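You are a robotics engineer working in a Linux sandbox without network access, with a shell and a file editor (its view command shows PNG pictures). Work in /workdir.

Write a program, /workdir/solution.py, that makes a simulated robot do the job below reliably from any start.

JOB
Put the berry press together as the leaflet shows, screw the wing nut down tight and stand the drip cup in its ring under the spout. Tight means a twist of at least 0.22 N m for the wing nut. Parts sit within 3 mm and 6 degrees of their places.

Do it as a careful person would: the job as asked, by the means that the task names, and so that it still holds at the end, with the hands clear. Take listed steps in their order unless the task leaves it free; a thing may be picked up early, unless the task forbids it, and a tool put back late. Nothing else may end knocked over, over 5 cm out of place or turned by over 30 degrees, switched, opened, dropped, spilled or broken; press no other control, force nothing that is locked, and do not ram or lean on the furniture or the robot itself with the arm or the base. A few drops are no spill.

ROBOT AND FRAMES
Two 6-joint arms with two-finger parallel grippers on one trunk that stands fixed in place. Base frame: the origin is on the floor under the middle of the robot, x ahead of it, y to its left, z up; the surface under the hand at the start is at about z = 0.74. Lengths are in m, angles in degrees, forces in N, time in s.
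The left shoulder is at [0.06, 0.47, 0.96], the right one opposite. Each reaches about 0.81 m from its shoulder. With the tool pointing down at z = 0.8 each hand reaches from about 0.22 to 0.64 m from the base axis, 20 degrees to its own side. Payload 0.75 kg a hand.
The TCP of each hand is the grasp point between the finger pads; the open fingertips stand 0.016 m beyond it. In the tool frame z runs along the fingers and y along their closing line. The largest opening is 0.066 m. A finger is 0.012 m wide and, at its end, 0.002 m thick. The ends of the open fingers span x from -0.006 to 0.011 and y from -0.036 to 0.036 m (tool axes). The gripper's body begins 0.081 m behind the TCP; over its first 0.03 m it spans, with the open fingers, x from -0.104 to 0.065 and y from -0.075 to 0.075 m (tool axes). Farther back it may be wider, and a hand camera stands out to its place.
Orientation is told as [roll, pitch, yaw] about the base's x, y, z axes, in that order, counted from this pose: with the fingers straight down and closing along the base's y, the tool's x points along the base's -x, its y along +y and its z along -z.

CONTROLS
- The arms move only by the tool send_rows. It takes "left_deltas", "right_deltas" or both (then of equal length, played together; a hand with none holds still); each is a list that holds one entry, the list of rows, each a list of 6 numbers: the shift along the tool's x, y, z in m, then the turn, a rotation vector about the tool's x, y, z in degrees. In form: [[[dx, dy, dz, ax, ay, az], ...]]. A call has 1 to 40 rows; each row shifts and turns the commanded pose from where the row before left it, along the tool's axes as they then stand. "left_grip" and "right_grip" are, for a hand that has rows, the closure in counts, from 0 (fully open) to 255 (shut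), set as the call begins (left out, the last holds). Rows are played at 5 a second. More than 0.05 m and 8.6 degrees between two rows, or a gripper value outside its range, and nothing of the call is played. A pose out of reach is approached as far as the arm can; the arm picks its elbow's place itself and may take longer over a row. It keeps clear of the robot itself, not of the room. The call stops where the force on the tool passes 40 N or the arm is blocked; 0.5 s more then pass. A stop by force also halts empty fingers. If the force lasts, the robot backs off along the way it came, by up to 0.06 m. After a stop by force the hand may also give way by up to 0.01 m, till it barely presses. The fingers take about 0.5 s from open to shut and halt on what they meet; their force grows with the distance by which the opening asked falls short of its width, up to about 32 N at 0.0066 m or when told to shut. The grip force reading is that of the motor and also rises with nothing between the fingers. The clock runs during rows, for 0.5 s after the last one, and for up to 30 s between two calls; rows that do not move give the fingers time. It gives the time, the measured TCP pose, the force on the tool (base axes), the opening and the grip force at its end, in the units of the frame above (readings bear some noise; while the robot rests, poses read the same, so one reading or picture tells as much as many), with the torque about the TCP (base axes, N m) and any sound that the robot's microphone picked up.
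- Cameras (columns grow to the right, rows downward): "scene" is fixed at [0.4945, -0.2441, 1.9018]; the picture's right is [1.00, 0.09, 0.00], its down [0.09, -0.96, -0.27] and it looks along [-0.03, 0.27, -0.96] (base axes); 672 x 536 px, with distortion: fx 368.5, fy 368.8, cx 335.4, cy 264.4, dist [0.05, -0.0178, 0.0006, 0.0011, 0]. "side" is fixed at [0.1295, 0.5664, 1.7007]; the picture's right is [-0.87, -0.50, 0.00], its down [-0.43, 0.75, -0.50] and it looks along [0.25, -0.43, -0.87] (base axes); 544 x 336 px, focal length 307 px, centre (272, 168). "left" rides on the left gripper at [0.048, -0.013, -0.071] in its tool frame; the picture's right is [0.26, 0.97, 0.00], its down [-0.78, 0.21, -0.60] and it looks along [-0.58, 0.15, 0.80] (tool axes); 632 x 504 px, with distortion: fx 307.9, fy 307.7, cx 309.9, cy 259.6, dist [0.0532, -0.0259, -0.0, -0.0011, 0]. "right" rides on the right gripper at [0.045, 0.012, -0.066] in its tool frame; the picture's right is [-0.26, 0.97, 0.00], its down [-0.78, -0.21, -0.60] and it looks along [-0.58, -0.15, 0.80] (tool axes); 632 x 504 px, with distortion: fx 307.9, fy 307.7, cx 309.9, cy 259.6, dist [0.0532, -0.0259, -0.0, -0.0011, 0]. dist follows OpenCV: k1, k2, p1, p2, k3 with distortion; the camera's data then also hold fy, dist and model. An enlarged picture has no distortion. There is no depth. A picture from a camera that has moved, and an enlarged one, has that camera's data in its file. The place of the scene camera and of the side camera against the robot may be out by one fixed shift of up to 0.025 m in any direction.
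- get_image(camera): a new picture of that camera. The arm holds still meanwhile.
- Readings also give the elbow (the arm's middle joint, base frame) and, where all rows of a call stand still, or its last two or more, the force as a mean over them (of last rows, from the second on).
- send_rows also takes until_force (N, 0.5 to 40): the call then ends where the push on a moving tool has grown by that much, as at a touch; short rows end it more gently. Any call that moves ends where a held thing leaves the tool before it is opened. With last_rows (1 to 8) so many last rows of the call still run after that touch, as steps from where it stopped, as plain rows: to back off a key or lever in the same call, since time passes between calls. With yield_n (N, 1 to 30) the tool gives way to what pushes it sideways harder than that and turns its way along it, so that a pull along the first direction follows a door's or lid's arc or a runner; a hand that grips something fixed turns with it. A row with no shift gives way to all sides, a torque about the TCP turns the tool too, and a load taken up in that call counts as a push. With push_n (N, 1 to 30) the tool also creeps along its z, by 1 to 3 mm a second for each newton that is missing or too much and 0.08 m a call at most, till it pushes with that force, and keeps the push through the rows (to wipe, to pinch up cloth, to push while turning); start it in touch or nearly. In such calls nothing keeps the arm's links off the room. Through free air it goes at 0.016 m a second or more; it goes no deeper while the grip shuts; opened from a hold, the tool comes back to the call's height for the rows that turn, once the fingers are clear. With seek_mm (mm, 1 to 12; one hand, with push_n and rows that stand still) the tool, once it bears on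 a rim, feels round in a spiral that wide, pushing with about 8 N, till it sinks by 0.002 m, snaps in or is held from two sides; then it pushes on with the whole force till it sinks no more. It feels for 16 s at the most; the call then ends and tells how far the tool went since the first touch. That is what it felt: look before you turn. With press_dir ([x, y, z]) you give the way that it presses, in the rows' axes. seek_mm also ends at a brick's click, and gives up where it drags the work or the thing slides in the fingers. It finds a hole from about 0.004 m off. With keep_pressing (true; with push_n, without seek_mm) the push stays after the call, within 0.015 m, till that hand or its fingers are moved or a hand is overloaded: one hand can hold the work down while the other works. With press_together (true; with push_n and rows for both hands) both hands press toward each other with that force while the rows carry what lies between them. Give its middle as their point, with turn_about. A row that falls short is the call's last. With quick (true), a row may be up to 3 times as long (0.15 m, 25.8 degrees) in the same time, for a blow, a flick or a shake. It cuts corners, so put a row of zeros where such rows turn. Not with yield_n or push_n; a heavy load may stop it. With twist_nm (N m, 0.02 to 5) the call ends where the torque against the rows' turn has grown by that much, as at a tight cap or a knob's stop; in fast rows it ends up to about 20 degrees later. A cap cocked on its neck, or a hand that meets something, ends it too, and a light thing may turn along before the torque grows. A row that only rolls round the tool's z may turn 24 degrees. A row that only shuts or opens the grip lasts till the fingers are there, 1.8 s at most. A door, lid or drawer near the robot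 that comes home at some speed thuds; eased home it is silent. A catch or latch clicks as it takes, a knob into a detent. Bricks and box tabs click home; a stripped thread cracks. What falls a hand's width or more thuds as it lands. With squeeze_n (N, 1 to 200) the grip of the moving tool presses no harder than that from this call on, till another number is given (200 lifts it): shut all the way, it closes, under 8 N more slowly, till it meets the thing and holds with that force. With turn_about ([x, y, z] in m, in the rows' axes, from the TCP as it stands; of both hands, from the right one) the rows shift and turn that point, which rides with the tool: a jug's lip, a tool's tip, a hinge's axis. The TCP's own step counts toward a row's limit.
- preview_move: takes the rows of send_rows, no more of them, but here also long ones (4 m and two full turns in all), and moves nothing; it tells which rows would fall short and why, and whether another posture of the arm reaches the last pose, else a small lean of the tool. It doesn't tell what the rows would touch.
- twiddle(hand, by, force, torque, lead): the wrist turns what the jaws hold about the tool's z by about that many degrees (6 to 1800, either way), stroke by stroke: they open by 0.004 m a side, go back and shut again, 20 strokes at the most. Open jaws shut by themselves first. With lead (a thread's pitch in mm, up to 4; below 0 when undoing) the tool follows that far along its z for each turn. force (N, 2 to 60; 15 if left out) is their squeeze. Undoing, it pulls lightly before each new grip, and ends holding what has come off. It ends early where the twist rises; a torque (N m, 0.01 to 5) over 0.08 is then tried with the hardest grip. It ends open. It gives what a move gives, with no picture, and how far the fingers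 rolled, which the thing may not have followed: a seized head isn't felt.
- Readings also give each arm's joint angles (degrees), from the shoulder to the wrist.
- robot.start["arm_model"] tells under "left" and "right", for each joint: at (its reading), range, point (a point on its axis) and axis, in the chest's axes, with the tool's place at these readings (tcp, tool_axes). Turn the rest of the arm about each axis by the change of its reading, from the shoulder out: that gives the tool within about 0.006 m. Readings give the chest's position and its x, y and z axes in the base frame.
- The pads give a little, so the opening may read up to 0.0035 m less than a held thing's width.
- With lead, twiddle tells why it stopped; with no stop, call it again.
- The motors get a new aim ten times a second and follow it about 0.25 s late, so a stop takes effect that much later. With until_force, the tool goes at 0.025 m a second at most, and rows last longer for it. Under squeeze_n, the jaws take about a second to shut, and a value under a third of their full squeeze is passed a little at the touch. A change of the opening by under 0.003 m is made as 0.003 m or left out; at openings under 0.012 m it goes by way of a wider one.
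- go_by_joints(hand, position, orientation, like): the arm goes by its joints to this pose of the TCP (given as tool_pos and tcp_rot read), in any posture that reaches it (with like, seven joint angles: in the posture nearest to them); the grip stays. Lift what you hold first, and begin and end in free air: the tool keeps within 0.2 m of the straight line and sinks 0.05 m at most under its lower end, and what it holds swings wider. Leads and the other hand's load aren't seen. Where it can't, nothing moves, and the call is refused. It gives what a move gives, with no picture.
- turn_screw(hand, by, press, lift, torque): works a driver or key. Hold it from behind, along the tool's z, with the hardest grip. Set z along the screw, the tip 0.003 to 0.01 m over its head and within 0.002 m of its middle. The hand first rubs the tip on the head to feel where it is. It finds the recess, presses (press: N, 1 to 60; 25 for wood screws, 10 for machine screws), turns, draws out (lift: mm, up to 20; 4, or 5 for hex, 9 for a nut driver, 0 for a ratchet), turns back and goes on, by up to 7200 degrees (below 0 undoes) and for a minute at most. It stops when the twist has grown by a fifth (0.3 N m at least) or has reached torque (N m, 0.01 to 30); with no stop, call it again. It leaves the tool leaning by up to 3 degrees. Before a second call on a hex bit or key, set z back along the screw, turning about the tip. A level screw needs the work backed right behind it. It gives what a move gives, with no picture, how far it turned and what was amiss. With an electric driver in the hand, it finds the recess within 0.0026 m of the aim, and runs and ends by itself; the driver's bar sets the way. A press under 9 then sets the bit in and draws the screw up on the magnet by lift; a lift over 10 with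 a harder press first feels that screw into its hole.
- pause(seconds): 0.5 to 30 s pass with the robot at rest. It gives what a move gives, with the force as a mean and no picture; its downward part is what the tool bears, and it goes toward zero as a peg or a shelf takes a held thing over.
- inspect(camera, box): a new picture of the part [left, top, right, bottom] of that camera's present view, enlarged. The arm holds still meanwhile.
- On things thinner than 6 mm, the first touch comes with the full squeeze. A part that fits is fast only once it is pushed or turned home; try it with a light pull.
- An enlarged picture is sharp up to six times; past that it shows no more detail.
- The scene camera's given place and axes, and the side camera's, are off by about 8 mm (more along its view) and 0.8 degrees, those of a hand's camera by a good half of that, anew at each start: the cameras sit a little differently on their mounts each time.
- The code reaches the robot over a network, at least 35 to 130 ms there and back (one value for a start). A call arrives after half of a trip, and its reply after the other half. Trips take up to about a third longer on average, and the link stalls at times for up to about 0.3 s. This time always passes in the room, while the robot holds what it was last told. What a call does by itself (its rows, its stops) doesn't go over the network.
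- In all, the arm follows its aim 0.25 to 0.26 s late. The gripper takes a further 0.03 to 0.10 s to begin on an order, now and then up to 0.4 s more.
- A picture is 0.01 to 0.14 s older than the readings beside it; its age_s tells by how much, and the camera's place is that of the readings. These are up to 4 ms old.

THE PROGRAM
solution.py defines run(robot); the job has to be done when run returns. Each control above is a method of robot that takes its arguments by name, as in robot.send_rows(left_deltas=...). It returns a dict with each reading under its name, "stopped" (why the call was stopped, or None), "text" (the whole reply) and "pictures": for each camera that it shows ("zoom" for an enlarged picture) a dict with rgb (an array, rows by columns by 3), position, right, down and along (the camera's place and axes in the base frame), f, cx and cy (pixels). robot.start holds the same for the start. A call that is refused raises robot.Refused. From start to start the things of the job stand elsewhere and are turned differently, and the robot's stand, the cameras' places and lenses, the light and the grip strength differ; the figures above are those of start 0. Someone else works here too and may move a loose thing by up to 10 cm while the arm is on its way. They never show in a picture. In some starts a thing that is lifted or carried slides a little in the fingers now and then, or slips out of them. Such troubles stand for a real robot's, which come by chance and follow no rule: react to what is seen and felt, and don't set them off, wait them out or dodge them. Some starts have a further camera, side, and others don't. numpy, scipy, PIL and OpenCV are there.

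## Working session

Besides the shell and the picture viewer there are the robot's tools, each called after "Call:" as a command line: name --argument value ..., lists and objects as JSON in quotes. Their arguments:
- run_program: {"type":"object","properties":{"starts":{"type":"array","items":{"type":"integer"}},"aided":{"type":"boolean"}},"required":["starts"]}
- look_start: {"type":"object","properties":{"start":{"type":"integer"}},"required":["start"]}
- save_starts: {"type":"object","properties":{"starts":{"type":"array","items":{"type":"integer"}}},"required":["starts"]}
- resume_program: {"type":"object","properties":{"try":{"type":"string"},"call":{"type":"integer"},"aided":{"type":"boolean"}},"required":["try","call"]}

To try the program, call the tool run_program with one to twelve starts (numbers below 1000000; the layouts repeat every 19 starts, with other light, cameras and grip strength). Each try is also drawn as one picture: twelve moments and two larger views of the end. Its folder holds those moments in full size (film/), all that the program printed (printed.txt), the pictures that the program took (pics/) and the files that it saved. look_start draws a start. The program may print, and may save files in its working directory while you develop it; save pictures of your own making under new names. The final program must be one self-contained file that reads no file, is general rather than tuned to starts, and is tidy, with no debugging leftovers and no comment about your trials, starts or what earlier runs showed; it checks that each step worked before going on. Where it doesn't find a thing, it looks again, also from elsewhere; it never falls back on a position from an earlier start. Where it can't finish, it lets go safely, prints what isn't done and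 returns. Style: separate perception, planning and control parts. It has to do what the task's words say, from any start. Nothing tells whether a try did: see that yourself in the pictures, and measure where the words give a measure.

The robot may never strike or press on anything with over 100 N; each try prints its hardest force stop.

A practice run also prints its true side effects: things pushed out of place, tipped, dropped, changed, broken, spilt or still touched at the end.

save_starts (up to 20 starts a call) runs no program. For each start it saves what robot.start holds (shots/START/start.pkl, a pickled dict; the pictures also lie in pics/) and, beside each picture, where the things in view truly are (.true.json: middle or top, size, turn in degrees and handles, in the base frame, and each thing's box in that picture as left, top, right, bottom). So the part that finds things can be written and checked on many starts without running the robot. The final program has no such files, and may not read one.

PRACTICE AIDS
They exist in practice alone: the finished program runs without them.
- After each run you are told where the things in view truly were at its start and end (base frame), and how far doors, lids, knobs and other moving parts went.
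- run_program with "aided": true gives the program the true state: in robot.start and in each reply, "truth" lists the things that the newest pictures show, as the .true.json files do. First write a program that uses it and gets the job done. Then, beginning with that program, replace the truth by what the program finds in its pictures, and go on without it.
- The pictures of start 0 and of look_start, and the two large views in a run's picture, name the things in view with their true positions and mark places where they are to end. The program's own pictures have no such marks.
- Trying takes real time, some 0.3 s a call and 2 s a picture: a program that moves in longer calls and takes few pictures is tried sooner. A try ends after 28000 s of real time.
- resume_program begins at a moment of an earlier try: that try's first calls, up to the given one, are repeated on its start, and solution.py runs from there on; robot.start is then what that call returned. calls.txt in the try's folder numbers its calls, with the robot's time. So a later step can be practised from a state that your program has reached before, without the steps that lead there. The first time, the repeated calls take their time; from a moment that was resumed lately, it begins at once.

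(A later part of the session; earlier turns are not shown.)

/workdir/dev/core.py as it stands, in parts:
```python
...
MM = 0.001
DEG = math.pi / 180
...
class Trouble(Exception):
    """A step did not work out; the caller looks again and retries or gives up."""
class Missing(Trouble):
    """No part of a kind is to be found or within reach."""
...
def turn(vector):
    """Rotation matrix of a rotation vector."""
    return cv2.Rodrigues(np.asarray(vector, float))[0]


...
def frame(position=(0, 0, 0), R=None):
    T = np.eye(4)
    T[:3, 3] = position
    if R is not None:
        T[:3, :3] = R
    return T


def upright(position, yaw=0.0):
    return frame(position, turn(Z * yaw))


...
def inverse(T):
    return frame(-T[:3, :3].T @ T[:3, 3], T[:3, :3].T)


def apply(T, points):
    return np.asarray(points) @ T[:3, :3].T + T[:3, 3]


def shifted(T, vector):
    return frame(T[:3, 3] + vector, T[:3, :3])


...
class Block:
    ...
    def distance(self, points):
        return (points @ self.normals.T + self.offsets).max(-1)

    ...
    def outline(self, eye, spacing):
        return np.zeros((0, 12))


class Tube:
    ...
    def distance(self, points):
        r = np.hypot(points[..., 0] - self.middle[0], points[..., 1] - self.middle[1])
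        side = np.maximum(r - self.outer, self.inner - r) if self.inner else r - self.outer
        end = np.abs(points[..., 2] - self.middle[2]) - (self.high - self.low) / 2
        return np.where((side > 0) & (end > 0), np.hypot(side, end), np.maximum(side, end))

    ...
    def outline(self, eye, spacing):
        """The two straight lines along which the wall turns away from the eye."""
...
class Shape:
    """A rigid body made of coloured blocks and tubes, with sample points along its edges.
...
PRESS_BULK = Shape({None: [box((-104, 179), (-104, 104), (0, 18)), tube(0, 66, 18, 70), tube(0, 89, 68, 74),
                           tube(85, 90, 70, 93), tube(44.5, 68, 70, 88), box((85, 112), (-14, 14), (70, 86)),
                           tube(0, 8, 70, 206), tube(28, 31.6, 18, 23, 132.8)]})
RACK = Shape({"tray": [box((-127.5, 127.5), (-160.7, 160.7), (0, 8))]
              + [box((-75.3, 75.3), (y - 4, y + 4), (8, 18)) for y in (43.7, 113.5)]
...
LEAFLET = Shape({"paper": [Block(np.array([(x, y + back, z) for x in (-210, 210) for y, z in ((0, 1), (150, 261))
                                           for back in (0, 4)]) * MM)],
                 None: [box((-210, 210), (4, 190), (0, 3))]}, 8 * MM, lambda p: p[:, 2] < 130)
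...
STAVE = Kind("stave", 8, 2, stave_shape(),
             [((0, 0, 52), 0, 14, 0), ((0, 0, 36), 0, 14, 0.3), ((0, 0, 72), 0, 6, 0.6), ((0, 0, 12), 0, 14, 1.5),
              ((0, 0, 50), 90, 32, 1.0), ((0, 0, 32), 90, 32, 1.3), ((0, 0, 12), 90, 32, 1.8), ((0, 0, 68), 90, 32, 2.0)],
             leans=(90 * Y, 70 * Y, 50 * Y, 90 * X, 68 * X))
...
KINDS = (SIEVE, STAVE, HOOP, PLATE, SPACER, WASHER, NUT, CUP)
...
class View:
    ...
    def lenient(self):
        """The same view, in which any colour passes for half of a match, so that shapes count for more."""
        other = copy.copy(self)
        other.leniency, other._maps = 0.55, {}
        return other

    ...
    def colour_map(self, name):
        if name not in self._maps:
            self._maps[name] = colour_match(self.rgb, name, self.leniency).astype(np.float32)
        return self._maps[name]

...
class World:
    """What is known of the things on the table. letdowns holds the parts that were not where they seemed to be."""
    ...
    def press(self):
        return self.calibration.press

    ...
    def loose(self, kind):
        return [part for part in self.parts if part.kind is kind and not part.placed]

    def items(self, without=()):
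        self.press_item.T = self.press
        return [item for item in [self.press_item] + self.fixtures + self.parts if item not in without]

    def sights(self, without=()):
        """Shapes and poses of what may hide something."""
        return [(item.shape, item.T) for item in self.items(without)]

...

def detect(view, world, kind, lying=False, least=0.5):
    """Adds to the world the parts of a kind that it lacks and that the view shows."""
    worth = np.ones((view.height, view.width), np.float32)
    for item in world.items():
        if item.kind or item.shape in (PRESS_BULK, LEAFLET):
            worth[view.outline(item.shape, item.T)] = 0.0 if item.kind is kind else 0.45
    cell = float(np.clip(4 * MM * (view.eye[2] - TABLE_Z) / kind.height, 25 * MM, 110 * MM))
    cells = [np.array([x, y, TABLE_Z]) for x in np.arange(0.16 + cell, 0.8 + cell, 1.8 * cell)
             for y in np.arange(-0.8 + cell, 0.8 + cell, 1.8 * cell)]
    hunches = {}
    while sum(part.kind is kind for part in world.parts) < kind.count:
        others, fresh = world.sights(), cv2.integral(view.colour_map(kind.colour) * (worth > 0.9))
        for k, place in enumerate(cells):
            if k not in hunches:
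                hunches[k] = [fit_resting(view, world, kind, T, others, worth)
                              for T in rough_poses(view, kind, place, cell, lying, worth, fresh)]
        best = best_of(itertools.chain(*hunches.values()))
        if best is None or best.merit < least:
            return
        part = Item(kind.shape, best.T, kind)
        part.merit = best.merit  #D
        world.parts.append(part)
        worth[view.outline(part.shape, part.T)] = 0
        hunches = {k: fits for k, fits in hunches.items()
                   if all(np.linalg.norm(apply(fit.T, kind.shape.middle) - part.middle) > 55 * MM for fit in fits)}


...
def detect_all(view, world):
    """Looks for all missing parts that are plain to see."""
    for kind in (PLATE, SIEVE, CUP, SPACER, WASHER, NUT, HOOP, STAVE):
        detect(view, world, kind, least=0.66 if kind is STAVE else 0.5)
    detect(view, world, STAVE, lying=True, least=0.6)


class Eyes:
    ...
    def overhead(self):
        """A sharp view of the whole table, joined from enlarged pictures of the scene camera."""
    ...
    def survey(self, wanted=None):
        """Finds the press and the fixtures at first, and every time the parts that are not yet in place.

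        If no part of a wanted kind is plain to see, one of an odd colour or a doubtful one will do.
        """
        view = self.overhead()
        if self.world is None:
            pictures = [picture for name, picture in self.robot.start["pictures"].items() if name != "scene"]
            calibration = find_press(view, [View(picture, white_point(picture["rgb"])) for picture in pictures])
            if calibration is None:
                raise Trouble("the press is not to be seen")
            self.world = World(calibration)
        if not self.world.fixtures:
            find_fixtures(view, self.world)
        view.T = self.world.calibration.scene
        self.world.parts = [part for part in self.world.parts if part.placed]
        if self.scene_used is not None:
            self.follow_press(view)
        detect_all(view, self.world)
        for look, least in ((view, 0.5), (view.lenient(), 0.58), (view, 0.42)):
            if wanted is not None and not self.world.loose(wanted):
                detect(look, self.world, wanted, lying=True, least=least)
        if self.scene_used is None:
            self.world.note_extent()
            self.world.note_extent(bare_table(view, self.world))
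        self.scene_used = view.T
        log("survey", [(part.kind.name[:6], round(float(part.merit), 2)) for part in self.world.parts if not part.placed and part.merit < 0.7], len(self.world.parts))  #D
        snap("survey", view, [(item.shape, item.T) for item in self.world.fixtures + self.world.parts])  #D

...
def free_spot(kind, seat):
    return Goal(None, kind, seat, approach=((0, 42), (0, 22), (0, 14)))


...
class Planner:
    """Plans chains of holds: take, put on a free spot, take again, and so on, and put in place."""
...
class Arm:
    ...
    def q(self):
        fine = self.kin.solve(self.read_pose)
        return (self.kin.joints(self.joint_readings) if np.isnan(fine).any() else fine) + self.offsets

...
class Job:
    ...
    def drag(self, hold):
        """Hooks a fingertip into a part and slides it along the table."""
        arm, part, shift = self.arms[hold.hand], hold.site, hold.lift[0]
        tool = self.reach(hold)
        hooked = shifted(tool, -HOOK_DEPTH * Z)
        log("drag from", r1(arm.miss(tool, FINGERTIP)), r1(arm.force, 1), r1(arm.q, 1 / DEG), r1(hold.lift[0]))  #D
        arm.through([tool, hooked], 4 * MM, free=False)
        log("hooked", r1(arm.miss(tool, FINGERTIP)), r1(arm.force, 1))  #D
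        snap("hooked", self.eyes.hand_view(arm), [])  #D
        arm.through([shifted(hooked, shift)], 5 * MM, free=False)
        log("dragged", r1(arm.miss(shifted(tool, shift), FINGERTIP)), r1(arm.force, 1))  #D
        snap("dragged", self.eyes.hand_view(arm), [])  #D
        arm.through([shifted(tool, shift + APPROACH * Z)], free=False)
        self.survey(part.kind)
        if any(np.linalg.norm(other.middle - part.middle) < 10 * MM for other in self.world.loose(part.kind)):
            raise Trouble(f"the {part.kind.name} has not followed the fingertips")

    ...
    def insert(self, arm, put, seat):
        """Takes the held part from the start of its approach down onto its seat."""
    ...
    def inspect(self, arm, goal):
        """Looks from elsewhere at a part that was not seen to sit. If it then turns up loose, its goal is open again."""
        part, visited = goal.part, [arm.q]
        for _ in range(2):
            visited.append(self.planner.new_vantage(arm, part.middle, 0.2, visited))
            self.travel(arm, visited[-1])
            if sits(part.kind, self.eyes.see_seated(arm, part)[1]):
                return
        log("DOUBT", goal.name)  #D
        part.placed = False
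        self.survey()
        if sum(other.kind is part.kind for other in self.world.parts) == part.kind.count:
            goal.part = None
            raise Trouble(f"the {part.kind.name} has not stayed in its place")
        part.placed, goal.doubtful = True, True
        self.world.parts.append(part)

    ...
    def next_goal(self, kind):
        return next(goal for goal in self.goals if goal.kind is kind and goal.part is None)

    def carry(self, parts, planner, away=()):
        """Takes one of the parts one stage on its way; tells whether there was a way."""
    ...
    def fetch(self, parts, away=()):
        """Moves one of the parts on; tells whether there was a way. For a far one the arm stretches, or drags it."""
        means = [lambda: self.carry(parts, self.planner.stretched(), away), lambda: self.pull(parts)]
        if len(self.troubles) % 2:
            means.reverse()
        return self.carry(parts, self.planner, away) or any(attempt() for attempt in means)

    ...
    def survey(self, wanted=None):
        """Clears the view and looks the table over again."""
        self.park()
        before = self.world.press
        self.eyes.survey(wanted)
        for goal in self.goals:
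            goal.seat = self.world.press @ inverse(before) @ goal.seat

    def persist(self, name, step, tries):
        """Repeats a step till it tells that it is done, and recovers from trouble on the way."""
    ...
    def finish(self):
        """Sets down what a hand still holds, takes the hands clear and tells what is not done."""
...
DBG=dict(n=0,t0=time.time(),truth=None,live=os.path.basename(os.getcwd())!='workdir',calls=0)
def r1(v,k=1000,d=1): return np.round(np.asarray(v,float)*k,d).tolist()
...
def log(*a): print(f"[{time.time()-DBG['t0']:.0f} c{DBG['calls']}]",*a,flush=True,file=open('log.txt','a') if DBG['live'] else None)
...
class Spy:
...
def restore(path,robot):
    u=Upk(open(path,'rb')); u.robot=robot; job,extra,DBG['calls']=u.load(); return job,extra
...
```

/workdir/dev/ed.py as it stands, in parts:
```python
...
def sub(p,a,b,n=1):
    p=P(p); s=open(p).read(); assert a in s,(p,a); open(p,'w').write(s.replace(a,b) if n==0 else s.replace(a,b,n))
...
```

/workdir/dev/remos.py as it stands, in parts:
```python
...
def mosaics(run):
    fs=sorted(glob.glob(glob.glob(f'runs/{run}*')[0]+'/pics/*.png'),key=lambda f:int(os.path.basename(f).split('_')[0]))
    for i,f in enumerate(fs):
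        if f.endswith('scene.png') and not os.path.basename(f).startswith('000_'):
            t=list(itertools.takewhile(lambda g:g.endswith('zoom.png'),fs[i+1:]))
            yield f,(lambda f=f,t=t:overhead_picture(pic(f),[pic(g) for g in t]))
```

```bash
cd /workdir; cp -r src src_049; cat > /tmp/p.py <<'EOF'
import sys; sys.path.insert(0,'dev')
from ed import *
sub('20','''RACK = Shape(''','''PRESS_BODY = Shape({None: PRESS_BULK.solids[1:-1]})
RACK = Shape(''')
sub('37','''    worth = np.ones((view.height, view.width), np.float32)
    for item in world.items():
        if item.kind or item.shape in (PRESS_BULK, LEAFLET):
            worth[view.outline(item.shape, item.T)] = 0.0 if item.kind is kind else 0.45
''','''    worth = unexplained(view, world, kind)
''')
sub('37','''def detect(view, world, kind, lying=False, least=0.5):''','''def unexplained(view, world, kind):
    """For each pixel, from 0 to 1, how far it may belong to a part of a kind that is yet to be found."""
    worth = np.ones((view.height, view.width), np.float32)
    worth[view.outline(PRESS_BULK, world.press)] = 0.65 if kind.colour == "wood" else 1.0
    worth[view.outline(PRESS_BODY, world.press)] = 0.45
    for item in world.items():
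        if item.kind or item.shape is LEAFLET:
            worth[view.outline(item.shape, item.T)] = 0.0 if item.kind is kind else 0.45
    return worth


def detect(view, world, kind, lying=False, least=0.5):''')
sub('37','''    while sum(part.kind is kind for part in world.parts) < kind.count:
        others, fresh = world.sights(), cv2.integral(view.colour_map(kind.colour) * (worth > 0.9))''','''    while world.lacks(kind):
        others, fresh = world.sights(), cv2.integral(view.colour_map(kind.colour) * (worth > 0.5))''')
sub('36','''    def items(self, without=()):''','''    def lacks(self, kind):
        return sum(part.kind is kind for part in self.parts) < kind.count

    def recall(self, parts):
        """Takes parts that are lacking to be where they were last, unless they have been missed there from close by."""
        for part in parts:
            free = all(other.distance(apply(part.T, part.kind.points)).min() > -3 * MM
                       and np.linalg.norm(other.middle - part.middle) > 20 * MM for other in self.parts)
            if free and self.lacks(part.kind) and part not in self.letdowns:
                part.fresh = False
                self.parts.append(part)

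    def items(self, without=()):''')
sub('38','''        self.world.parts = [part for part in self.world.parts if part.placed]
''','''        earlier = [part for part in self.world.parts if not part.placed]
        self.world.parts = [part for part in self.world.parts if part.placed]
''')
sub('38','''        detect_all(view, self.world)
''','''        detect_all(view, self.world)
        log("recall", len(self.world.parts), [k.name for k in KINDS if self.world.lacks(k)])  #D
        self.world.recall(earlier)
''')
sub('60','''        self.survey(part.kind)
        if any(np.linalg.norm(other.middle - part.middle) < 10 * MM for other in self.world.loose(part.kind)):''','''        before, part.T = part.middle, shifted(part.T, shift)
        self.survey(part.kind)
        if any(np.linalg.norm(other.middle - before) < 10 * MM for other in self.world.loose(part.kind)):''')
sub('60','''        part.placed = False
        self.survey()
        if sum(other.kind is part.kind for other in self.world.parts) == part.kind.count:
            goal.part = None
            raise Trouble(f"the {part.kind.name} has not stayed in its place")
        part.placed, goal.doubtful = True, True
''','''        self.world.parts.remove(part)
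        self.survey()
        if not self.world.lacks(part.kind):
            goal.part = None
            raise Trouble(f"the {part.kind.name} has not stayed in its place")
        goal.doubtful = True
''')
EOF
python3 /tmp/p.py; python3 dev/build.py; cat dev/ed.py; cat src/32_mosaic.py; ls runs/049_start54/pics | sed -n 1,400p | tr '\n' ' ' | cut -c1-1500; cat dev/remos.py
```

```text
import glob
def P(p): return p if '/' in p else glob.glob(f'/workdir/src/{p}*')[0]
def sub(p,a,b,n=1):
    p=P(p); s=open(p).read(); assert a in s,(p,a); open(p,'w').write(s.replace(a,b) if n==0 else s.replace(a,b,n))
def cut(p,a,b,new):
    p=P(p); s=open(p).read(); i=s.index(a); j=s.index(b,i+1) if b else len(s); open(p,'w').write(s[:i]+new+s[j:])
def overhead_picture(wide, tiles, scale=1250):
    """Joins enlarged pictures of the scene camera into one that looks straight down on the table."""
    whole = View(wide, np.ones(3))
    eye, size = whole.eye, np.array([1.7, 0.8]) * scale
    width, height = size.astype(int)
    picture = dict(rgb=np.zeros((height, width, 3), np.uint8), position=eye, right=-Y, down=-X, along=-Z,
                   f=scale * (eye[2] - TABLE_Z), cx=(0.85 - eye[1]) * scale, cy=(0.92 - eye[0]) * scale)
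    grid = np.stack(np.meshgrid(np.arange(4.5, width, 10), np.arange(4.5, height, 10)), -1)
    table = View(picture, np.ones(3)).at_height(grid, TABLE_Z).reshape(*grid.shape[:2], 3)

    def pixels_in(view):
        return cv2.resize(np.float32(view.project(table)), (width, height), interpolation=cv2.INTER_LINEAR)

    base = cv2.remap(np.float32(whole.raw), pixels_in(whole), None, cv2.INTER_LINEAR)
    total, weights = base * 1e-3, np.full((height, width), 1e-3, np.float32)
    for tile in tiles:
        view = View(tile, np.ones(3))
        u, v = cv2.split(pixels_in(view))
        weight = np.clip(np.minimum(np.minimum(u, view.width - 1 - u), np.minimum(v, view.height - 1 - v)), 0, 20)
        x, y, w, h = cv2.boundingRect(np.uint8(weight > 0))
        if min(w, h) > 20:
            part = np.s_[y:y + h, x:x + w]
            rgb = view.sample(np.float32(view.raw), np.dstack([u[part], v[part]]))
            gain = np.median(((base[part] + 2) / (rgb + 2))[::4, ::4][weight[part][::4, ::4] > 0], axis=0)
            total[part] += rgb * gain * weight[part][..., None]
            weights[part] += weight[part]
    picture["rgb"] = np.uint8(np.clip(total / weights[..., None], 0, 255))
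    return picture
000_left.json 000_left.png 000_right.json 000_right.png 000_scene.json 000_scene.png 000_side.json 000_side.png 007_scene.json 007_scene.png 008_zoom.json 008_zoom.png 009_zoom.json 009_zoom.png 010_zoom.json 010_zoom.png 011_zoom.json 011_zoom.png 012_zoom.json 012_zoom.png 013_zoom.json 013_zoom.png 014_zoom.json 014_zoom.png 015_zoom.json 015_zoom.png 016_zoom.json 016_zoom.png 017_zoom.json 017_zoom.png 018_zoom.json 018_zoom.png 019_zoom.json 019_zoom.png 020_zoom.json 020_zoom.png 021_zoom.json 021_zoom.png 022_zoom.json 022_zoom.png 023_zoom.json 023_zoom.png 027_left.json 027_left.png 031_left.json 031_left.png 036_left.json 036_left.png 043_right.json 043_right.png 047_right.json 047_right.png 051_right.json 051_right.png 058_left.json 058_left.png 062_left.json 062_left.png 074_left.json 074_left.png 077_left.json 077_left.png 091_left.json 091_left.png 094_left.json 094_left.png 106_left.json 106_left.png 109_left.json 109_left.png 138_left.json 138_left.png 141_left.json 141_left.png 145_left.json 145_left.png 156_left.json 156_left.png 159_left.json 159_left.png 173_left.json 173_left.png 177_left.json 177_left.png 180_left.json 180_left.png 191_left.json 191_left.png 194_left.json 194_left.png 208_left.json 208_left.png 212_left.json 212_left.png 215_left.json 215_left.png 226_left.json 226_left.png 229_left.json 229_left.png 243_left.json 243_left.png 246_left.json 246_left.png 249_left.json 249_left.png 260_left.json 260_left.png 264_left.json 264_left.png 277
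# rebuilds the overhead pictures of a run from its saved pictures
import sys,glob,json; sys.path.insert(0,'dev')
from det import *
def pic(f):
    d=json.load(open(f[:-3]+'json')); d['rgb']=cv2.imread(f)[:,:,::-1].copy()
    for k in ('position','right','down','along'): d[k]=np.array(d[k])
    return d
def mosaics(run):
    fs=sorted(glob.glob(glob.glob(f'runs/{run}*')[0]+'/pics/*.png'),key=lambda f:int(os.path.basename(f).split('_')[0]))
    for i,f in enumerate(fs):
        if f.endswith('scene.png') and not os.path.basename(f).startswith('000_'):
            t=list(itertools.takewhile(lambda g:g.endswith('zoom.png'),fs[i+1:]))
            yield f,(lambda f=f,t=t:overhead_picture(pic(f),[pic(g) for g in t]))
```

```bash
cd /workdir; export OMP_NUM_THREADS=1; cat > /tmp/t54.py <<'EOF'
import sys; sys.path.insert(0,'dev')
from remos import *
ms=list(mosaics('049_start54')); print([f for f,_ in ms])
for f,m in ms[1:5]:
    p=m(); t=time.time(); v,w=survey(p)
    print(f,round(time.time()-t),[(q.kind.name[:5],r1(q.middle,1000,0),round(float(q.merit),2)) for q in w.parts if q.kind is not STAVE], len(w.loose(STAVE)))
EOF
(python3 /tmp/t54.py > /tmp/t54.txt 2>&1 &) ; timeout 560 python3 dev/det.py "range(19)"; cat /tmp/t54.txt
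```

```text
28s 0 3 16 basket stave@[0.289, 0.254] e[ 0. -0.  0.] tilt 4/0 yaw 7 m0.80
19s 1 3 16 
30s 2 3 16 
25s 3 3 15 basket stave@[0.414, 0.173] e[ 8. 27.  1.] tilt 55/57 yaw 0 m0.85|wing nut@[0.511, -0.153] e[-0. -2. -0.] tilt 9/0 yaw 1 m0.84
34s 4 3 16 
28s 5 3 16 
17s 6 3 16 
35s 7 3 16 
17s 8 3 16 
19s 9 3 16 
36s 10 3 16 
19s 11 3 16 
35s 12 3 16 
27s 13 3 15 basket stave@[0.397, 0.255] e[ 97. -10.  -8.] tilt 49/0 yaw 88 m0.88|basket stave@[0.493, 0.241] e[ 1.  5. 11.] tilt 49/71 yaw 0 m0.88
20s 14 3 16 
21s 15 3 16 
15s 16 3 16 
29s 17 3 16 
17s 18 3 16 
['runs/049_start54/pics/007_scene.png', 'runs/049_start54/pics/419_scene.png', 'runs/049_start54/pics/436_scene.png', 'runs/049_start54/pics/618_scene.png', 'runs/049_start54/pics/672_scene.png', 'runs/049_start54/pics/689_scene.png', 'runs/049_start54/pics/750_scene.png', 'runs/049_start54/pics/767_scene.png']
runs/049_start54/pics/419_scene.png 26 [('press', [342.0, -207.0, 778.0], 0.99), ('drip ', [454.0, -16.0, 764.0], 0.93), ('space', [373.0, 63.0, 764.0], 0.86), ('space', [527.0, -345.0, 745.0], 0.84), ('thrus', [457.0, -218.0, 760.0], 0.76), ('wing ', [631.0, 227.0, 752.0], 0.88), ('hoop', [537.0, 531.0, 764.0], 0.91)] 0
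runs/049_start54/pics/436_scene.png 25 [('press', [342.0, -207.0, 778.0], 0.99), ('drip ', [454.0, -16.0, 764.0], 0.93), ('space', [373.0, 63.0, 764.0], 0.88), ('space', [527.0, -345.0, 745.0], 0.85), ('thrus', [457.0, -218.0, 760.0], 0.79), ('wing ', [631.0, 227.0, 752.0], 0.88), ('hoop', [537.0, 531.0, 764.0], 0.91)] 0
runs/049_start54/pics/618_scene.png 26 [('drip ', [454.0, -15.0, 763.0], 0.93), ('space', [374.0, 63.0, 764.0], 0.84), ('thrus', [458.0, -218.0, 760.0], 0.79), ('wing ', [631.0, 228.0, 752.0], 0.89)] 0
runs/049_start54/pics/672_scene.png 26 [('drip ', [454.0, -16.0, 764.0], 0.93), ('space', [374.0, 62.0, 764.0], 0.85), ('thrus', [457.0, -218.0, 760.0], 0.77), ('wing ', [631.0, 227.0, 752.0], 0.88)] 0
```

```bash
cd /workdir; export OMP_NUM_THREADS=1; cat dev/build.py; mv src src_new; cp -r src_049 src; python3 dev/build.py; timeout 200 python3 dev/det.py "[3,13]"; rm -r src; mv src_new src; python3 dev/build.py; cat dev/e_full.py; cat dev/e_cup.py
```

```text
import glob,sys,re
src='\n\n\n'.join(open(f).read().rstrip('\n') for f in sorted(glob.glob('/workdir/src/*.py')))+'\n'
dbg=open('/workdir/dev/dbg.py').read()
open('/workdir/dev/core.py','w').write(src+'\n\n'+dbg)
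if len(sys.argv)>1 and sys.argv[1]=='final':
    open('/workdir/solution.py','w').write(''.join(l for l in src.splitlines(True) if not l.rstrip().endswith('#D')))
elif len(sys.argv)>1:
    open('/workdir/solution.py','w').write(src+'\n\n'+dbg+'\n\n'+'\n\n'.join(open(f).read() for f in sys.argv[1:] if f!='debug'))
18s 3 3 15 basket stave@[0.414, 0.173] e[ 8. 27.  1.] tilt 55/57 yaw 0 m0.85|wing nut@[0.511, -0.153] e[-0. -2. -0.] tilt 9/0 yaw 1 m0.84
19s 13 3 15 basket stave@[0.397, 0.255] e[ 97. -10.  -8.] tilt 49/0 yaw 88 m0.88|basket stave@[0.493, 0.241] e[ 1.  5. 11.] tilt 49/71 yaw 0 m0.88
import traceback
plain_run=run
def run(robot):
    DBG['keep']=True
    try: plain_run(Spy(robot))
    except Exception: log(traceback.format_exc()); print('EXC')
    import resource; log('cpu',time.process_time(),'MB',resource.getrusage(0).ru_maxrss/1024)
import traceback
def run(robot):
    DBG['keep']=False
    job,ex=restore('/workdir/runs/043_start51/ck0731_drip_cup.pkl',Spy(robot)); put,seat=ex['put'],ex['seat']
    arm=job.arms[put.hand]; cup=arm.held; goal=put.site; feel=Job.feel_in; offs=[(6,0),(0,-6),(-6,0)]
    def f(self,arm,put,seat):
        if not offs: return feel(self,arm,put,seat)
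        spot=shifted(seat,np.array([*offs.pop(0),0])*MM); log('=== inject')
        for h in (11,8,6): arm.through([arm.holding_at(spot,h*MM)])
        return spot
    Job.feel_in=f; first=[1]
    def step():
        if first: first.pop(); job.put(put,goal); return True
        return job.advance(goal)
    try:
        job.persist('cup',step,20); job.finish()
    except Exception: log(traceback.format_exc()); print('EXC')
```

```bash
cd /workdir; cat src/50_arm.py; grep -h TROUBLE runs/0[2-4]*/log.txt | sed 's/^\[[0-9]* c[0-9]*\] TROUBLE //; s/stave [0-9]/stave/' | sort | uniq -c | sort -rn
```

```text
# ======================================================================================
# Control: moving one arm
# ======================================================================================

class Arm:
    """Moves one arm along paths of true joint angles.

    The joints are soft and stick, so each motor is aimed a little ahead of its joint:
    by half its dead band toward where it is going, and by a learnt sag.
    """

    HALF_BAND = np.array([0.08, 0.75, 0.40, 0.25, 0.18, 0.22]) * DEG

    def __init__(self, robot, name):
        self.robot, self.name = robot, name
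        self.kin = Kinematics(robot.start["arm_model"][name], robot.start["chest position"])
        self.calibration, self.limits = None, (self.kin.low + 1.7 * DEG, self.kin.high - 1.7 * DEG)
        self._note(robot.start)
        self.command, self.aim = self.read_pose, self.kin.solve(self.read_pose)
        self.camera = inverse(self.read_pose) @ camera_frame(robot.start["pictures"][name])
        self.sag, self.side, self.adrift = np.zeros(6), np.zeros(6), False
        self.held, self.take, self.grasp = None, None, None

    def _note(self, reply):
        self.read_pose = tool_frame(reply[self.name + "_tool_pos"], reply[self.name + "_tcp_rot"])
        self.opening, self.force = reply[self.name + "_width"], np.array(reply[self.name + "_contact_force"])
        self.joint_readings = list(reply[self.name + "_joint angles"])

    @property
    def offsets(self):
        return np.zeros(6) if self.calibration is None else self.calibration.offsets[self.name]

    @property
    def q(self):
        fine = self.kin.solve(self.read_pose)
        return (self.kin.joints(self.joint_readings) if np.isnan(fine).any() else fine) + self.offsets

    @property
    def pose(self):
        return self.kin.forward(self.q)

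    @property
    def aimed_q(self):
        return self.aim + self.offsets

    @property
    def aimed_pose(self):
        return self.kin.forward(self.aimed_q)

    @property
    def held_pose(self):
        return self.pose @ inverse(self.grasp)

    def _send(self, commands, rest, **options):
        rows = []
        for T in commands:
            step, self.command = inverse(self.command) @ T, T
            rows.append([*step[:3, 3].tolist(), *(turn_vector(step[:3, :3]) / DEG).tolist()])
        rows += [[0.0] * 6] * rest
        for first in range(0, len(rows), 40):
            try:
                reply = self.robot.send_rows(**{self.name + "_deltas": [rows[first:first + 40]]}, **options)
            except self.robot.Refused as refusal:
                self._resync()
                raise Trouble(f"the {self.name} arm refused a move: {refusal}") from refusal
            self._note(reply)
            if reply["stopped"] or "out of reach" in reply["text"]:
                log("STOP", reply["text"][:400])  #D
                self._resync()
                raise Trouble(f"the {self.name} arm stopped: {reply['stopped'] or 'out of reach'}")

    def _resync(self):
        """Takes up the command from where the arm is, after it has not done what was sent."""
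        self.command, self.aim = self.read_pose, self.q - self.offsets
        self.sag, self.side, self.adrift = np.zeros(6), np.zeros(6), True

    def anchor(self):
        """Makes the command exactly known again after a stop, by an absolute move on the spot in free air."""
        if self.adrift:
            angles = Rotation.from_matrix(self.command[:3, :3] @ TOOL_DOWN).as_euler("xyz", degrees=True)
            before = self.read_pose  #D
            with contextlib.suppress(self.robot.Refused):
                self._note(self.robot.go_by_joints(hand=self.name, position=self.command[:3, 3].tolist(),
                                                   orientation=angles.tolist(), like=self.joint_readings))
                self.adrift = False
            log("anchor", rs(step_between(before, self.read_pose)), rs(step_between(self.command, self.read_pose)))  #D

    def follow(self, path, stride=30 * MM, free=True, rest=3):
        """Goes through a list of joint vectors, at most a stride for each row.

        In free air, unless folded up, the arm learns its sag from where it ends, and on a long way also shortly before.
        """
        path = np.asarray(path) - self.offsets
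        if np.isnan(path).any():
            raise Trouble(f"the {self.name} arm cannot reach")
        rows = self._paced(self.aim, path, stride)
        if free and len(rows) * stride > 0.2:
            self._play(rows[:-3], free, rest)
            rows = self._paced(self.aim, rows[-3:], stride)
        self._play(rows, free, rest)

    def _play(self, rows, free, rest):
        commands, anchor = [], self.q - self.offsets if free else self.aim
        for q in rows:
            going = np.abs(q - anchor) > 0.12 * DEG
            self.side, anchor = np.where(going, np.sign(q - anchor), self.side), np.where(going, q, anchor)
            commands.append(self.kin.forward(np.clip(q + self.sag + self.side * self.HALF_BAND, *self.limits)))
        self.aim = rows[-1]
        self._send(self._within_limits(commands), rest)
        if free:
            miss = self.aimed_q - self.q
            if np.linalg.norm(self.miss(self.aimed_pose, PAD)) > 14 * MM: log("  miss", self.name, r1(self.miss(self.aimed_pose, PAD)), r1(miss, 1 / DEG), r1(self.sag, 1 / DEG), r1(self.q, 1 / DEG, 0))  #D
            if np.linalg.norm(self.miss(self.aimed_pose, PAD)) > 55 * MM:
                self._resync()
                raise Trouble(f"the {self.name} arm did not get there")
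            if self.kin.outreach(self.aim) > 0.18:
                self.sag = np.clip(self.sag + 0.7 * miss, -3.5 * DEG, 3.5 * DEG)

    def _paced(self, start, path, stride):
        """Joint vectors, one for each row, that start and end gently."""
        fine = [start]
        for q in path:
            count = int(np.abs(q - fine[-1]).max() / (3 * DEG)) + 1
            fine += list(np.linspace(fine[-1], q, count + 1)[1:])
        fine = np.array(fine)
        places = np.array([self.kin.forward(q)[:3, 3] for q in fine])
        lengths = np.maximum(np.linalg.norm(np.diff(places, axis=0), axis=1),
                             np.abs(np.diff(fine, axis=0)).max(1) * 0.2) + 1e-9
        marks = np.r_[0, np.cumsum(lengths)]
        speeds = np.ones(math.ceil(marks[-1] / stride) + (marks[-1] > stride))
        speeds[[0, -1]] = 0.5
        wanted = np.cumsum(speeds) / speeds.sum() * marks[-1]
        return np.stack([np.interp(wanted, marks, joint) for joint in fine.T], 1)

    def _within_limits(self, commands):
        """Splits the steps that are longer than a row may be."""
        result = []
        for T in commands:
            last = result[-1] if result else self.command
            step = step_between(last, T)
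            count = int(max(np.linalg.norm(step[:3]) / (48 * MM), np.linalg.norm(step[3:]) / (8.4 * DEG))) + 1
            result += [moved(last, step * (k + 1) / count) for k in range(count)]
        return result

    def straight(self, poses):
        """Whether the joints can follow a dense row of poses."""
        path = self.kin.solve(np.array(poses))
        return np.all(np.abs(np.diff(path, axis=0)) < 30 * DEG) and self.kin.margin(path[1:]).min() > -2 * DEG

    def through(self, poses, stride=12 * MM, free=True, rest=3):
        """Goes on straight lines through the poses."""
        fine = [self.aimed_pose]
        for T in poses:
            fine += between(fine[-1], T, 8 * MM)
        if not self.straight(fine):
            raise Trouble(f"the {self.name} arm cannot reach")
        self.follow(self.kin.solve(np.array(fine[1:])), stride, free, rest)

    def miss(self, T, point):
        """How far a point that rides with the tool is from where it would be at pose T."""
        return apply(self.pose, point) - apply(T, point)

    def friction(self):
        """Feels in free air what the joints add to the force reading: its mean, and its swing with the way of moving."""
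        start, forces = self.aimed_pose, []
        outward = unit((start[:3, 3] - self.kin.shoulder) * [1, 1, 0])
        for distance in (-12, 3, 9, -5, -11):
            self.through([shifted(start, distance * MM * outward)], free=False)
            forces.append(self.force)
        log("friction", r1(forces, 1))  #D
        return np.mean(forces[1:], axis=0), (np.sum(forces[3:], axis=0) - np.sum(forces[1:3], axis=0)) / 4

    def is_caught(self):
        """Whether something holds the hand well off its aim."""
        return np.linalg.norm(self.miss(self.aimed_pose, PAD)) > 8 * MM and np.linalg.norm(self.force) > 15

    def has_part(self):
        return self.held is not None and self.opening > max(self.take.width - 5 * MM, 0.5 * MM)

    def holding_at(self, seat, height=0.0):
        """The tool's pose that holds the part at a height over a seat."""
        return shifted(seat, height * Z) @ self.grasp

    def height_over(self, seat):
        return self.held_pose[2, 3] - seat[2, 3]

    def lower(self, seat, bottom, stride=4 * MM):
        """Lowers the held part step by step toward a height over a seat, till something bears it.

        Returns the height that it has reached. The lightly held cup may slide in the fingers rather than stall the hand.
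        """
        aimed, unloaded = (self.aimed_pose @ inverse(self.grasp) - seat)[2, 3], self.force[2]
        for height in np.linspace(aimed, bottom, max(1, math.ceil((aimed - bottom) / stride)) + 1)[1:]:
            before = self.height_over(seat)
            self.through([self.holding_at(seat, height)], stride / 2, free=False)
            lag, load = self.height_over(seat) - height, self.force[2] - unloaded
            stalled = before - self.height_over(seat) < 0.3 * stride
            sliding = self.held.kind is CUP and lag > 3.5 * MM and load > 7.5
            log("   lower", r1([height, lag]), round(load, 1))  #D
            if lag > 11 * MM or sliding or stalled and (lag > 6 * MM or lag > 2.5 * MM and load > 6):
                break
        return self.height_over(seat)

    def set_opening(self, opening):
        counts = int(np.clip(round(255 * (1 - opening / FULL_OPENING)), 0, 255))
        self._send([], 3, **{self.name + "_grip": counts})

    def close(self, kind, width):
        """Shuts the fingers on a part, the last millimetres gently. The thin cup is held lightly."""
        self.set_opening(width + 4 * MM)
        self._send([], 7, squeeze_n=12 if kind is CUP else 200, **{self.name + "_grip": 255})

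    def release(self, hold):
        """Opens the fingers and withdraws them the way that a hold has room for."""
        self.held = None
        self.set_opening(hold.opening)
        self.through([shifted(self.aimed_pose, APPROACH * hold.room)], free=False)
     16 sieve disc there is no place for the sieve disc
     13 no spacer block can be brought to its place
     12 the hoop hangs down in the fingers
     11 the left arm cannot reach
      7 no thrust washer is to be seen
      7 no sieve disc can be brought to its place
      6 tightening the wing nut is stuck above the washer
      5 upper spacer block no spacer block is to be found
      5 hoop the hoop and its place cannot be made out
      4 the stave cannot be taken
      4 press plate the press plate is not where it was
      3 tightening the fingertips ride up on the wing nut
      3 thrust washer the thrust washer does not go all the way down
      3 the right arm did not get there
      3 stave the stave does not go in
      3 stave no stave can be brought to its place
      3 sieve disc the sieve disc does not go in
      3 no droop
      3 hoop no hoop is to be found
      2 upper spacer block the spacer block is not where it was
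      2 tightening the wing nut is not to be seen on the spindle
      2 tightening the wing nut does not get tight
      2 the stave is not where it was
      2 the sieve disc does not go all the way down
      2 the right arm cannot reach
      2 the left arm stopped: stopped in row 7 (left hand): the held thing left the tool; the commanded pose is now the measured one
      2 the left arm stopped: stopped in row 6 (left hand): the held thing left the tool; the commanded pose is now the measured one
      2 the left arm did not get there
      2 sieve disc the sieve disc is not where it was
      2 no hoop is to be found
      2 drip cup the drip cup rides on the edge of its ring
      2 cup the drip cup rides on the edge of its ring
      1 wing nut no wing nut can be brought to its place
      1 upper spacer block the spacer block and its place cannot be made out
      1 upper spacer block no spacer block can be brought to its place
      1 tightening the wing nut does not go down its thread
      1 thrust washer the right arm stopped: stopped in row 8 (right hand): the held thing left the tool; the commanded pose is now the measured one
      1 the spacer block is not where it was
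      1 the sieve disc cannot be taken
      1 the right arm stopped: stopped in row 6 (right hand): the held thing left the tool; the commanded pose is now the measured one
      1 the right arm stopped: stopped in row 3 (right hand): the force on the tool passed its limit at 47 N (the readings are from after the stop); the commanded pose is now the measured one
      1 the right arm stopped: stopped in row 3 (right hand): the force on the tool passed its limit at 40 N (the readings are from after the stop); the commanded pose is now the measured one
      1 the fingers did not close on the stave
      1 stave the stave is not where it was
      1 stave the left arm stopped: stopped in row 7 (left hand): the held thing left the tool; the commanded pose is now the measured one
      1 sieve disc the sieve disc does not go all the way down
      1 sieve disc the right arm stopped: stopped in row 6 (right hand): the held thing left the tool; the commanded pose is now the measured one
      1 sieve disc the left arm stopped: stopped in row 10 (left hand): the held thing left the tool; the commanded pose is now the measured one
      1 lower spacer block the right arm stopped: stopped in row 5 (right hand): the held thing left the tool; the commanded pose is now the measured one
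      1 looking ahead the spacer block is not where it was
      1 hoop the left arm stopped: stopped in row 9 (left hand): the held thing left the tool; the commanded pose is now the measured one
      1 hoop the left arm stopped: stopped in row 6 (left hand): the held thing left the tool; the commanded pose is now the measured one
      1 hoop the left arm stopped: stopped in row 18 (left hand): the held thing left the tool; the commanded pose is now the measured one
      1 hoop the left arm did not get there
      1 hoop the hoop is not where it was
      1 hoop the hoop hangs down in the fingers
      1 drip cup the right arm stopped: stopped in row 7 (right hand): the held thing left the tool; the commanded pose is now the measured one
      1 drip cup the right arm stopped: stopped in row 3 (right hand): the force on the tool passed its limit at 46 N (the readings are from after the stop); the commanded pose is now the measured one
      1 drip cup the drip cup does not go in
      1 ahead the spacer block is not where it was
```

```bash
cd /workdir; sed -n 288,310p src/42_planner.py; cat src/40_goals.py; grep -n "c42\]\|c4[0-9]\]" runs/049_start54/log.txt | head; cat runs/049_start54/printed.txt
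```

```text
        return goals

    def plan(self, goal, parts, hands=HANDS, near=None, away=()):
        """The cheapest chain of holds that brings one of the parts to the goal, or None.

        First holds that are turned like the tool's pose near are preferred. If points are given
        in away, the part first goes to a free spot far from them.
        """
        items = self.obstacles(parts if len(parts) == 1 else ())
        takes, puts = self.takes(parts, hands), self.puts([goal], items)
        takes.prefer(near)
        best, cost = (None, NEVER) if len(away) else cheapest_chain([takes.as_takes(), puts.as_puts()])
        if cost < 4 or None in (cheapest_chain([takes.as_takes()])[0], cheapest_chain([puts.as_puts()])[0]):
            return best
        spots = self.free_spots(goal.kind, items, any(part.T[2, 2] < 0.9 for part in parts), away)
        spots = self.puts(spots, items) if spots else None
        for relays in (1, 2) if spots else ():
            layers = [takes.as_takes()] + [spots.as_puts(), spots.as_takes()] * relays + [puts.as_puts()]
            chain, total = cheapest_chain(layers, cost - relays * (RELAY_COST + 0.5))
            if chain:
                best, cost = chain, total + relays * RELAY_COST
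        return best

# ======================================================================================
# Planning: where the parts go
# ======================================================================================

class Goal:
    """A place for a part: its seat, and the height over the seat at which it first meets a rim.

    approach leads from free air to just over that rim, in mm along the seat's x and above the rim.
    Free spots, where a part is left only for a while, have no name.
    """

    def __init__(self, name, kind, seat, entry=0.0, approach=((0, 22), (0, 19), (0, 11))):
        self.name, self.kind, self.seat, self.entry = name, kind, seat, entry
        self.approach = [out * MM * seat[:3, 0] + (entry + up * MM) * Z for out, up in approach]
        self.in_press, self.part, self.doubtful = name is not None, None, False
        self.turns = WASHER.turns if kind is NUT and self.in_press else kind.turns

    def way(self):
        """The displacements from its seat that the part goes through."""
        return [frame(shift) for shift in (self.approach[0] + 8 * MM * Z, *self.approach, Z * self.entry / 2)]


class Crank:
    """The circle on which the shut fingertips push a wing of the nut round, with the tool's axes kept as they are.

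    Slanted fingers meet the wing behind their tips, at the contact, and go higher where they lean over the hub.
    """

    RADIUS, LEVEL = 35 * MM, 12 * MM

    def __init__(self, hand, axes):
        self.hand, self.axes, self.slant = hand, axes, axes[:, 2] * [1, 1, 0]
        self.contact = FINGERTIP - (11 * self.slant + 4.8 * np.linalg.norm(self.slant) * Z) @ axes * MM

    def point(self, foot, angle):
        """The place of the contact at an angle round the nut, whose foot is at the given point."""
        outward = np.array([math.cos(angle), math.sin(angle), 0])
        return foot + self.RADIUS * outward + (self.LEVEL + 4.5 * MM * self.slant @ outward) * Z

    def tool(self, foot, angle):
        return frame(self.point(foot, angle) - self.axes @ self.contact, self.axes)


def free_spot(kind, seat):
    return Goal(None, kind, seat, approach=((0, 42), (0, 22), (0, 14)))


def leaflet_goals(press):
    """The steps of the leaflet, in order. The goals within one step may be met in any order."""
    def on_spindle(name, kind, height):
        return Goal(name, kind, press @ upright((0, 0, height)), SPINDLE_TOP - height)

    pockets = [press @ upright((0, 0, 0), k * math.pi / 4) @ upright((POCKET_RADIUS, 0, DISH_FLOOR)) for k in range(8)]
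    hub = DISH_FLOOR + SIEVE.height
    stack = hub + PLATE.height + SPACER.height * np.arange(3)
    return [[on_spindle("sieve disc", SIEVE, DISH_FLOOR)],
            [Goal(f"stave {k + 1}", STAVE, seat, POCKET_TOP - DISH_FLOOR, ((10, 22), (0, 19), (0, 11)))
             for k, seat in enumerate(pockets)],
            [Goal("hoop", HOOP, press @ upright((0, 0, DISH_FLOOR + SHOULDER)), STAVE.height - SHOULDER,
                  ((0, 69), (0, 19), (0, 11)))],
            [on_spindle("press plate", PLATE, hub)],
            [on_spindle("lower spacer block", SPACER, stack[0])],
            [on_spindle("upper spacer block", SPACER, stack[1])],
            [on_spindle("thrust washer", WASHER, stack[2])],
            [on_spindle("wing nut", NUT, THREAD_START)],
            [Goal("drip cup", CUP, press @ upright((RING_X, 0, RING_FLOOR)), 5 * MM, ((22, 25), (22, 7), (0, 7)))]]
9:[79 c42] mount right 1.0 [-3.5, 1.2, -0.3]mm [0.1, -0.2, -0.1]deg
10:[79 c42] press 0.84 0.87 [-5.3, -2.9, -1.5]mm [0.3, 4.8, -2.1]deg [0.19, 0.18, 0.25]
11:[79 c42] offsets right [1.6, -0.4, 0.6, -3.0, -1.8, -2.0] [55.0, 40.0, 54.0, 24.0, 58.0, 21.0]
12:[79 c42] press 0.9 0.81 [3.4, 1.3, 2.6]mm [0.2, 0.1, -0.2]deg [0.2, 0.21, 0.19]
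13:[79 c42] offsets right [1.6, -0.4, 1.0, -2.9, -2.2, -2.2] [73.0, 37.0, 77.0, -71.0, 30.0, -68.0]
14:[79 c42] press 0.82 0.82 [0.0, 0.2, -1.4]mm [-0.2, -0.1, 0.1]deg [0.29, 0.23, 0.26]
15:[79 c42] offsets right [1.6, -0.5, 1.1, -2.9, -2.3, -2.1] [70.0, 34.0, 73.0, -16.0, 23.0, 111.0]
16:[83 c42] ===== at[63,5]:l 1.8 w50z10 t-45 o66 > spot[37,7]:l 1.3 w50z10 t-45 o65 > spot[37,7]:l 0.8 w50z9 t10 o59 > lower:l 0.2 w50z9 t10 o65
17:[90 c47] see spacer block 0.83 0.95 [1.5, -1.0, -1.5]mm [-0.4, 0.1, -0.0]deg
18:[92 c47] chain at[63,5]:l 1.9 w50z10 t-45 o66 > spot[37,7]:l 1.3 w50z10 t-45 o65 > spot[37,7]:l 0.8 w50z9 t10 o59 > lower:l 0.2 w50z9 t10 o65
hoop: the hoop is not where it was
upper spacer block: no spacer block is to be found
upper spacer block: no spacer block is to be found
upper spacer block: no spacer block can be brought to its place
Giving up: upper spacer block did not work out
Not done: upper spacer block, thrust washer, wing nut, drip cup, tightening the wing nut
```

```bash
cd /workdir; cat > dev/e_board.py <<'EOF'
import traceback
def run(robot):
    DBG['keep']=False
    job,ex=restore('/workdir/runs/049_start54/ck0042_ready.pkl',Spy(robot)); w=job.world
    plain=Planner.free_spots; recall=World.recall
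    try:
        job.persist('sieve',functools.partial(job.advance,job.goals[0]),20)
        for lying in (False,True):
            def spots(self,kind,items,ly,away=()):
                if lying:
                    on_face = frame((-kind.height / 2, 0, 7 * MM), turn(Y * 90 * DEG))
                    return [free_spot(kind,w.press@upright((x,-0.078,0.018),a*DEG)@on_face) for x in (0.13,0.135) for a in (0,180,10,190,-10,170)]
                return [free_spot(kind,w.press@upright((x,y,0.018),a*DEG)) for x in (0.14,0.15) for y in (-0.07,0.07) for a in range(0,180,30)]
            Planner.free_spots=spots
            goal=job.next_goal(STAVE)
            ok=job.carry(w.loose(STAVE),job.planner,[np.zeros(3)]); log('carried',ok)
            Planner.free_spots=plain
            World.recall=lambda s,p:None
            job.survey(); World.recall=recall
            log('staves',[(r1(apply(inverse(w.press),p.middle),1000,0),round(float(p.merit),2)) for p in w.loose(STAVE)])
            if w.lacks(STAVE):
                v=job.eyes.overhead(); v.T=w.calibration.scene
                for look, least in ((v, 0.5), (v.lenient(), 0.58), (v, 0.42)):
                    detect(look,w,STAVE,lying=True,least=least); log(least,[(r1(apply(inverse(w.press),p.middle),1000,0),round(float(p.merit),2)) for p in w.loose(STAVE)][-1:],w.lacks(STAVE))
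            part=min(w.loose(STAVE),key=lambda p:np.linalg.norm(apply(inverse(w.press),p.middle)[:2]-[.14,0]))
            def step():
                ps=[min(w.loose(STAVE),key=lambda p:np.linalg.norm(apply(inverse(w.press),p.middle)[:2]-[.14,0]))]
                if not job.fetch(ps): raise Missing('no way')
                return goal.part is not None
            job.persist('stave',step,6)
        job.finish()
    except Exception: log(traceback.format_exc()); print('EXC')
EOF
python3 dev/build.py dev/e_board.py
```

```text
(no output)
```

Call:
resume_program --try "049_start54" --call 42

```text
start 54: the program ran to its end; ended at 417 s after 177 calls; force stops 0; side effects: none; picture: runs/050_start54/film.png
truly, at the start (base frame, m): sieve disc middle [0.327, -0.034, 0.759], turned 164.0 degrees; basket stave middle [0.5, 0.693, 0.779], turned -98.0 degrees; basket stave middle [0.275, 0.287, 0.779], turned -43.0 degrees; basket stave middle [0.293, 0.585, 0.787], turned -18.0 degrees; basket stave middle [0.495, 0.405, 0.787], turned 67.0 degrees; basket stave middle [0.357, 0.621, 0.787], turned -142.0 degrees; basket stave middle [0.43, 0.411, 0.787], turned -124.0 degrees; basket stave middle [0.559, 0.418, 0.787], turned 131.0 degrees; basket stave middle [0.647, 0.345, 0.779], turned -137.0 degrees; steel hoop middle [0.535, 0.54, 0.764], turned 164.0 degrees; press plate middle [0.343, -0.199, 0.778], turned -180.0 degrees; spacer block middle [0.633, 0.054, 0.745], turned -43.0 degrees; spacer block middle [0.528, -0.337, 0.745], turned -163.0 degrees; thrust washer middle [0.458, -0.21, 0.76], turned -90.0 degrees; drip cup middle [0.453, -0.007, 0.765], turned 18.0 degrees; wing nut middle [0.629, 0.237, 0.752], turned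 166.0 degrees
truly, at the end (base frame, m): sieve disc middle [0.437, 0.22, 0.825], turned 15.0 degrees; basket stave middle [0.399, 0.259, 0.853], turned 135.0 degrees; basket stave middle [0.493, 0.22, 0.853], turned 0.0 degrees; basket stave middle [0.293, 0.585, 0.787], turned -18.0 degrees; basket stave middle [0.495, 0.405, 0.787], turned 67.0 degrees; basket stave middle [0.357, 0.621, 0.787], turned -142.0 degrees; basket stave middle [0.43, 0.411, 0.787], turned -124.0 degrees; basket stave middle [0.559, 0.418, 0.787], turned 131.0 degrees; basket stave middle [0.647, 0.345, 0.779], turned -137.0 degrees; steel hoop middle [0.535, 0.54, 0.764], turned 164.0 degrees; press plate middle [0.343, -0.199, 0.778], turned -180.0 degrees; spacer block middle [0.633, 0.054, 0.745], turned -43.0 degrees; spacer block middle [0.528, -0.337, 0.745], turned -163.0 degrees; thrust washer middle [0.458, -0.21, 0.76], turned -90.0 degrees; drip cup middle [0.453, -0.007, 0.765], turned 18.0 degrees; wing nut middle [0.629, 0.237, 0.752], turned 166.0 degrees
Not done: stave 2, stave 1, stave 7, stave 4, stave 5, stave 8, hoop, press plate, lower spacer block, upper spacer block, thrust washer, wing nut, drip cup, tightening the wing nut
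```

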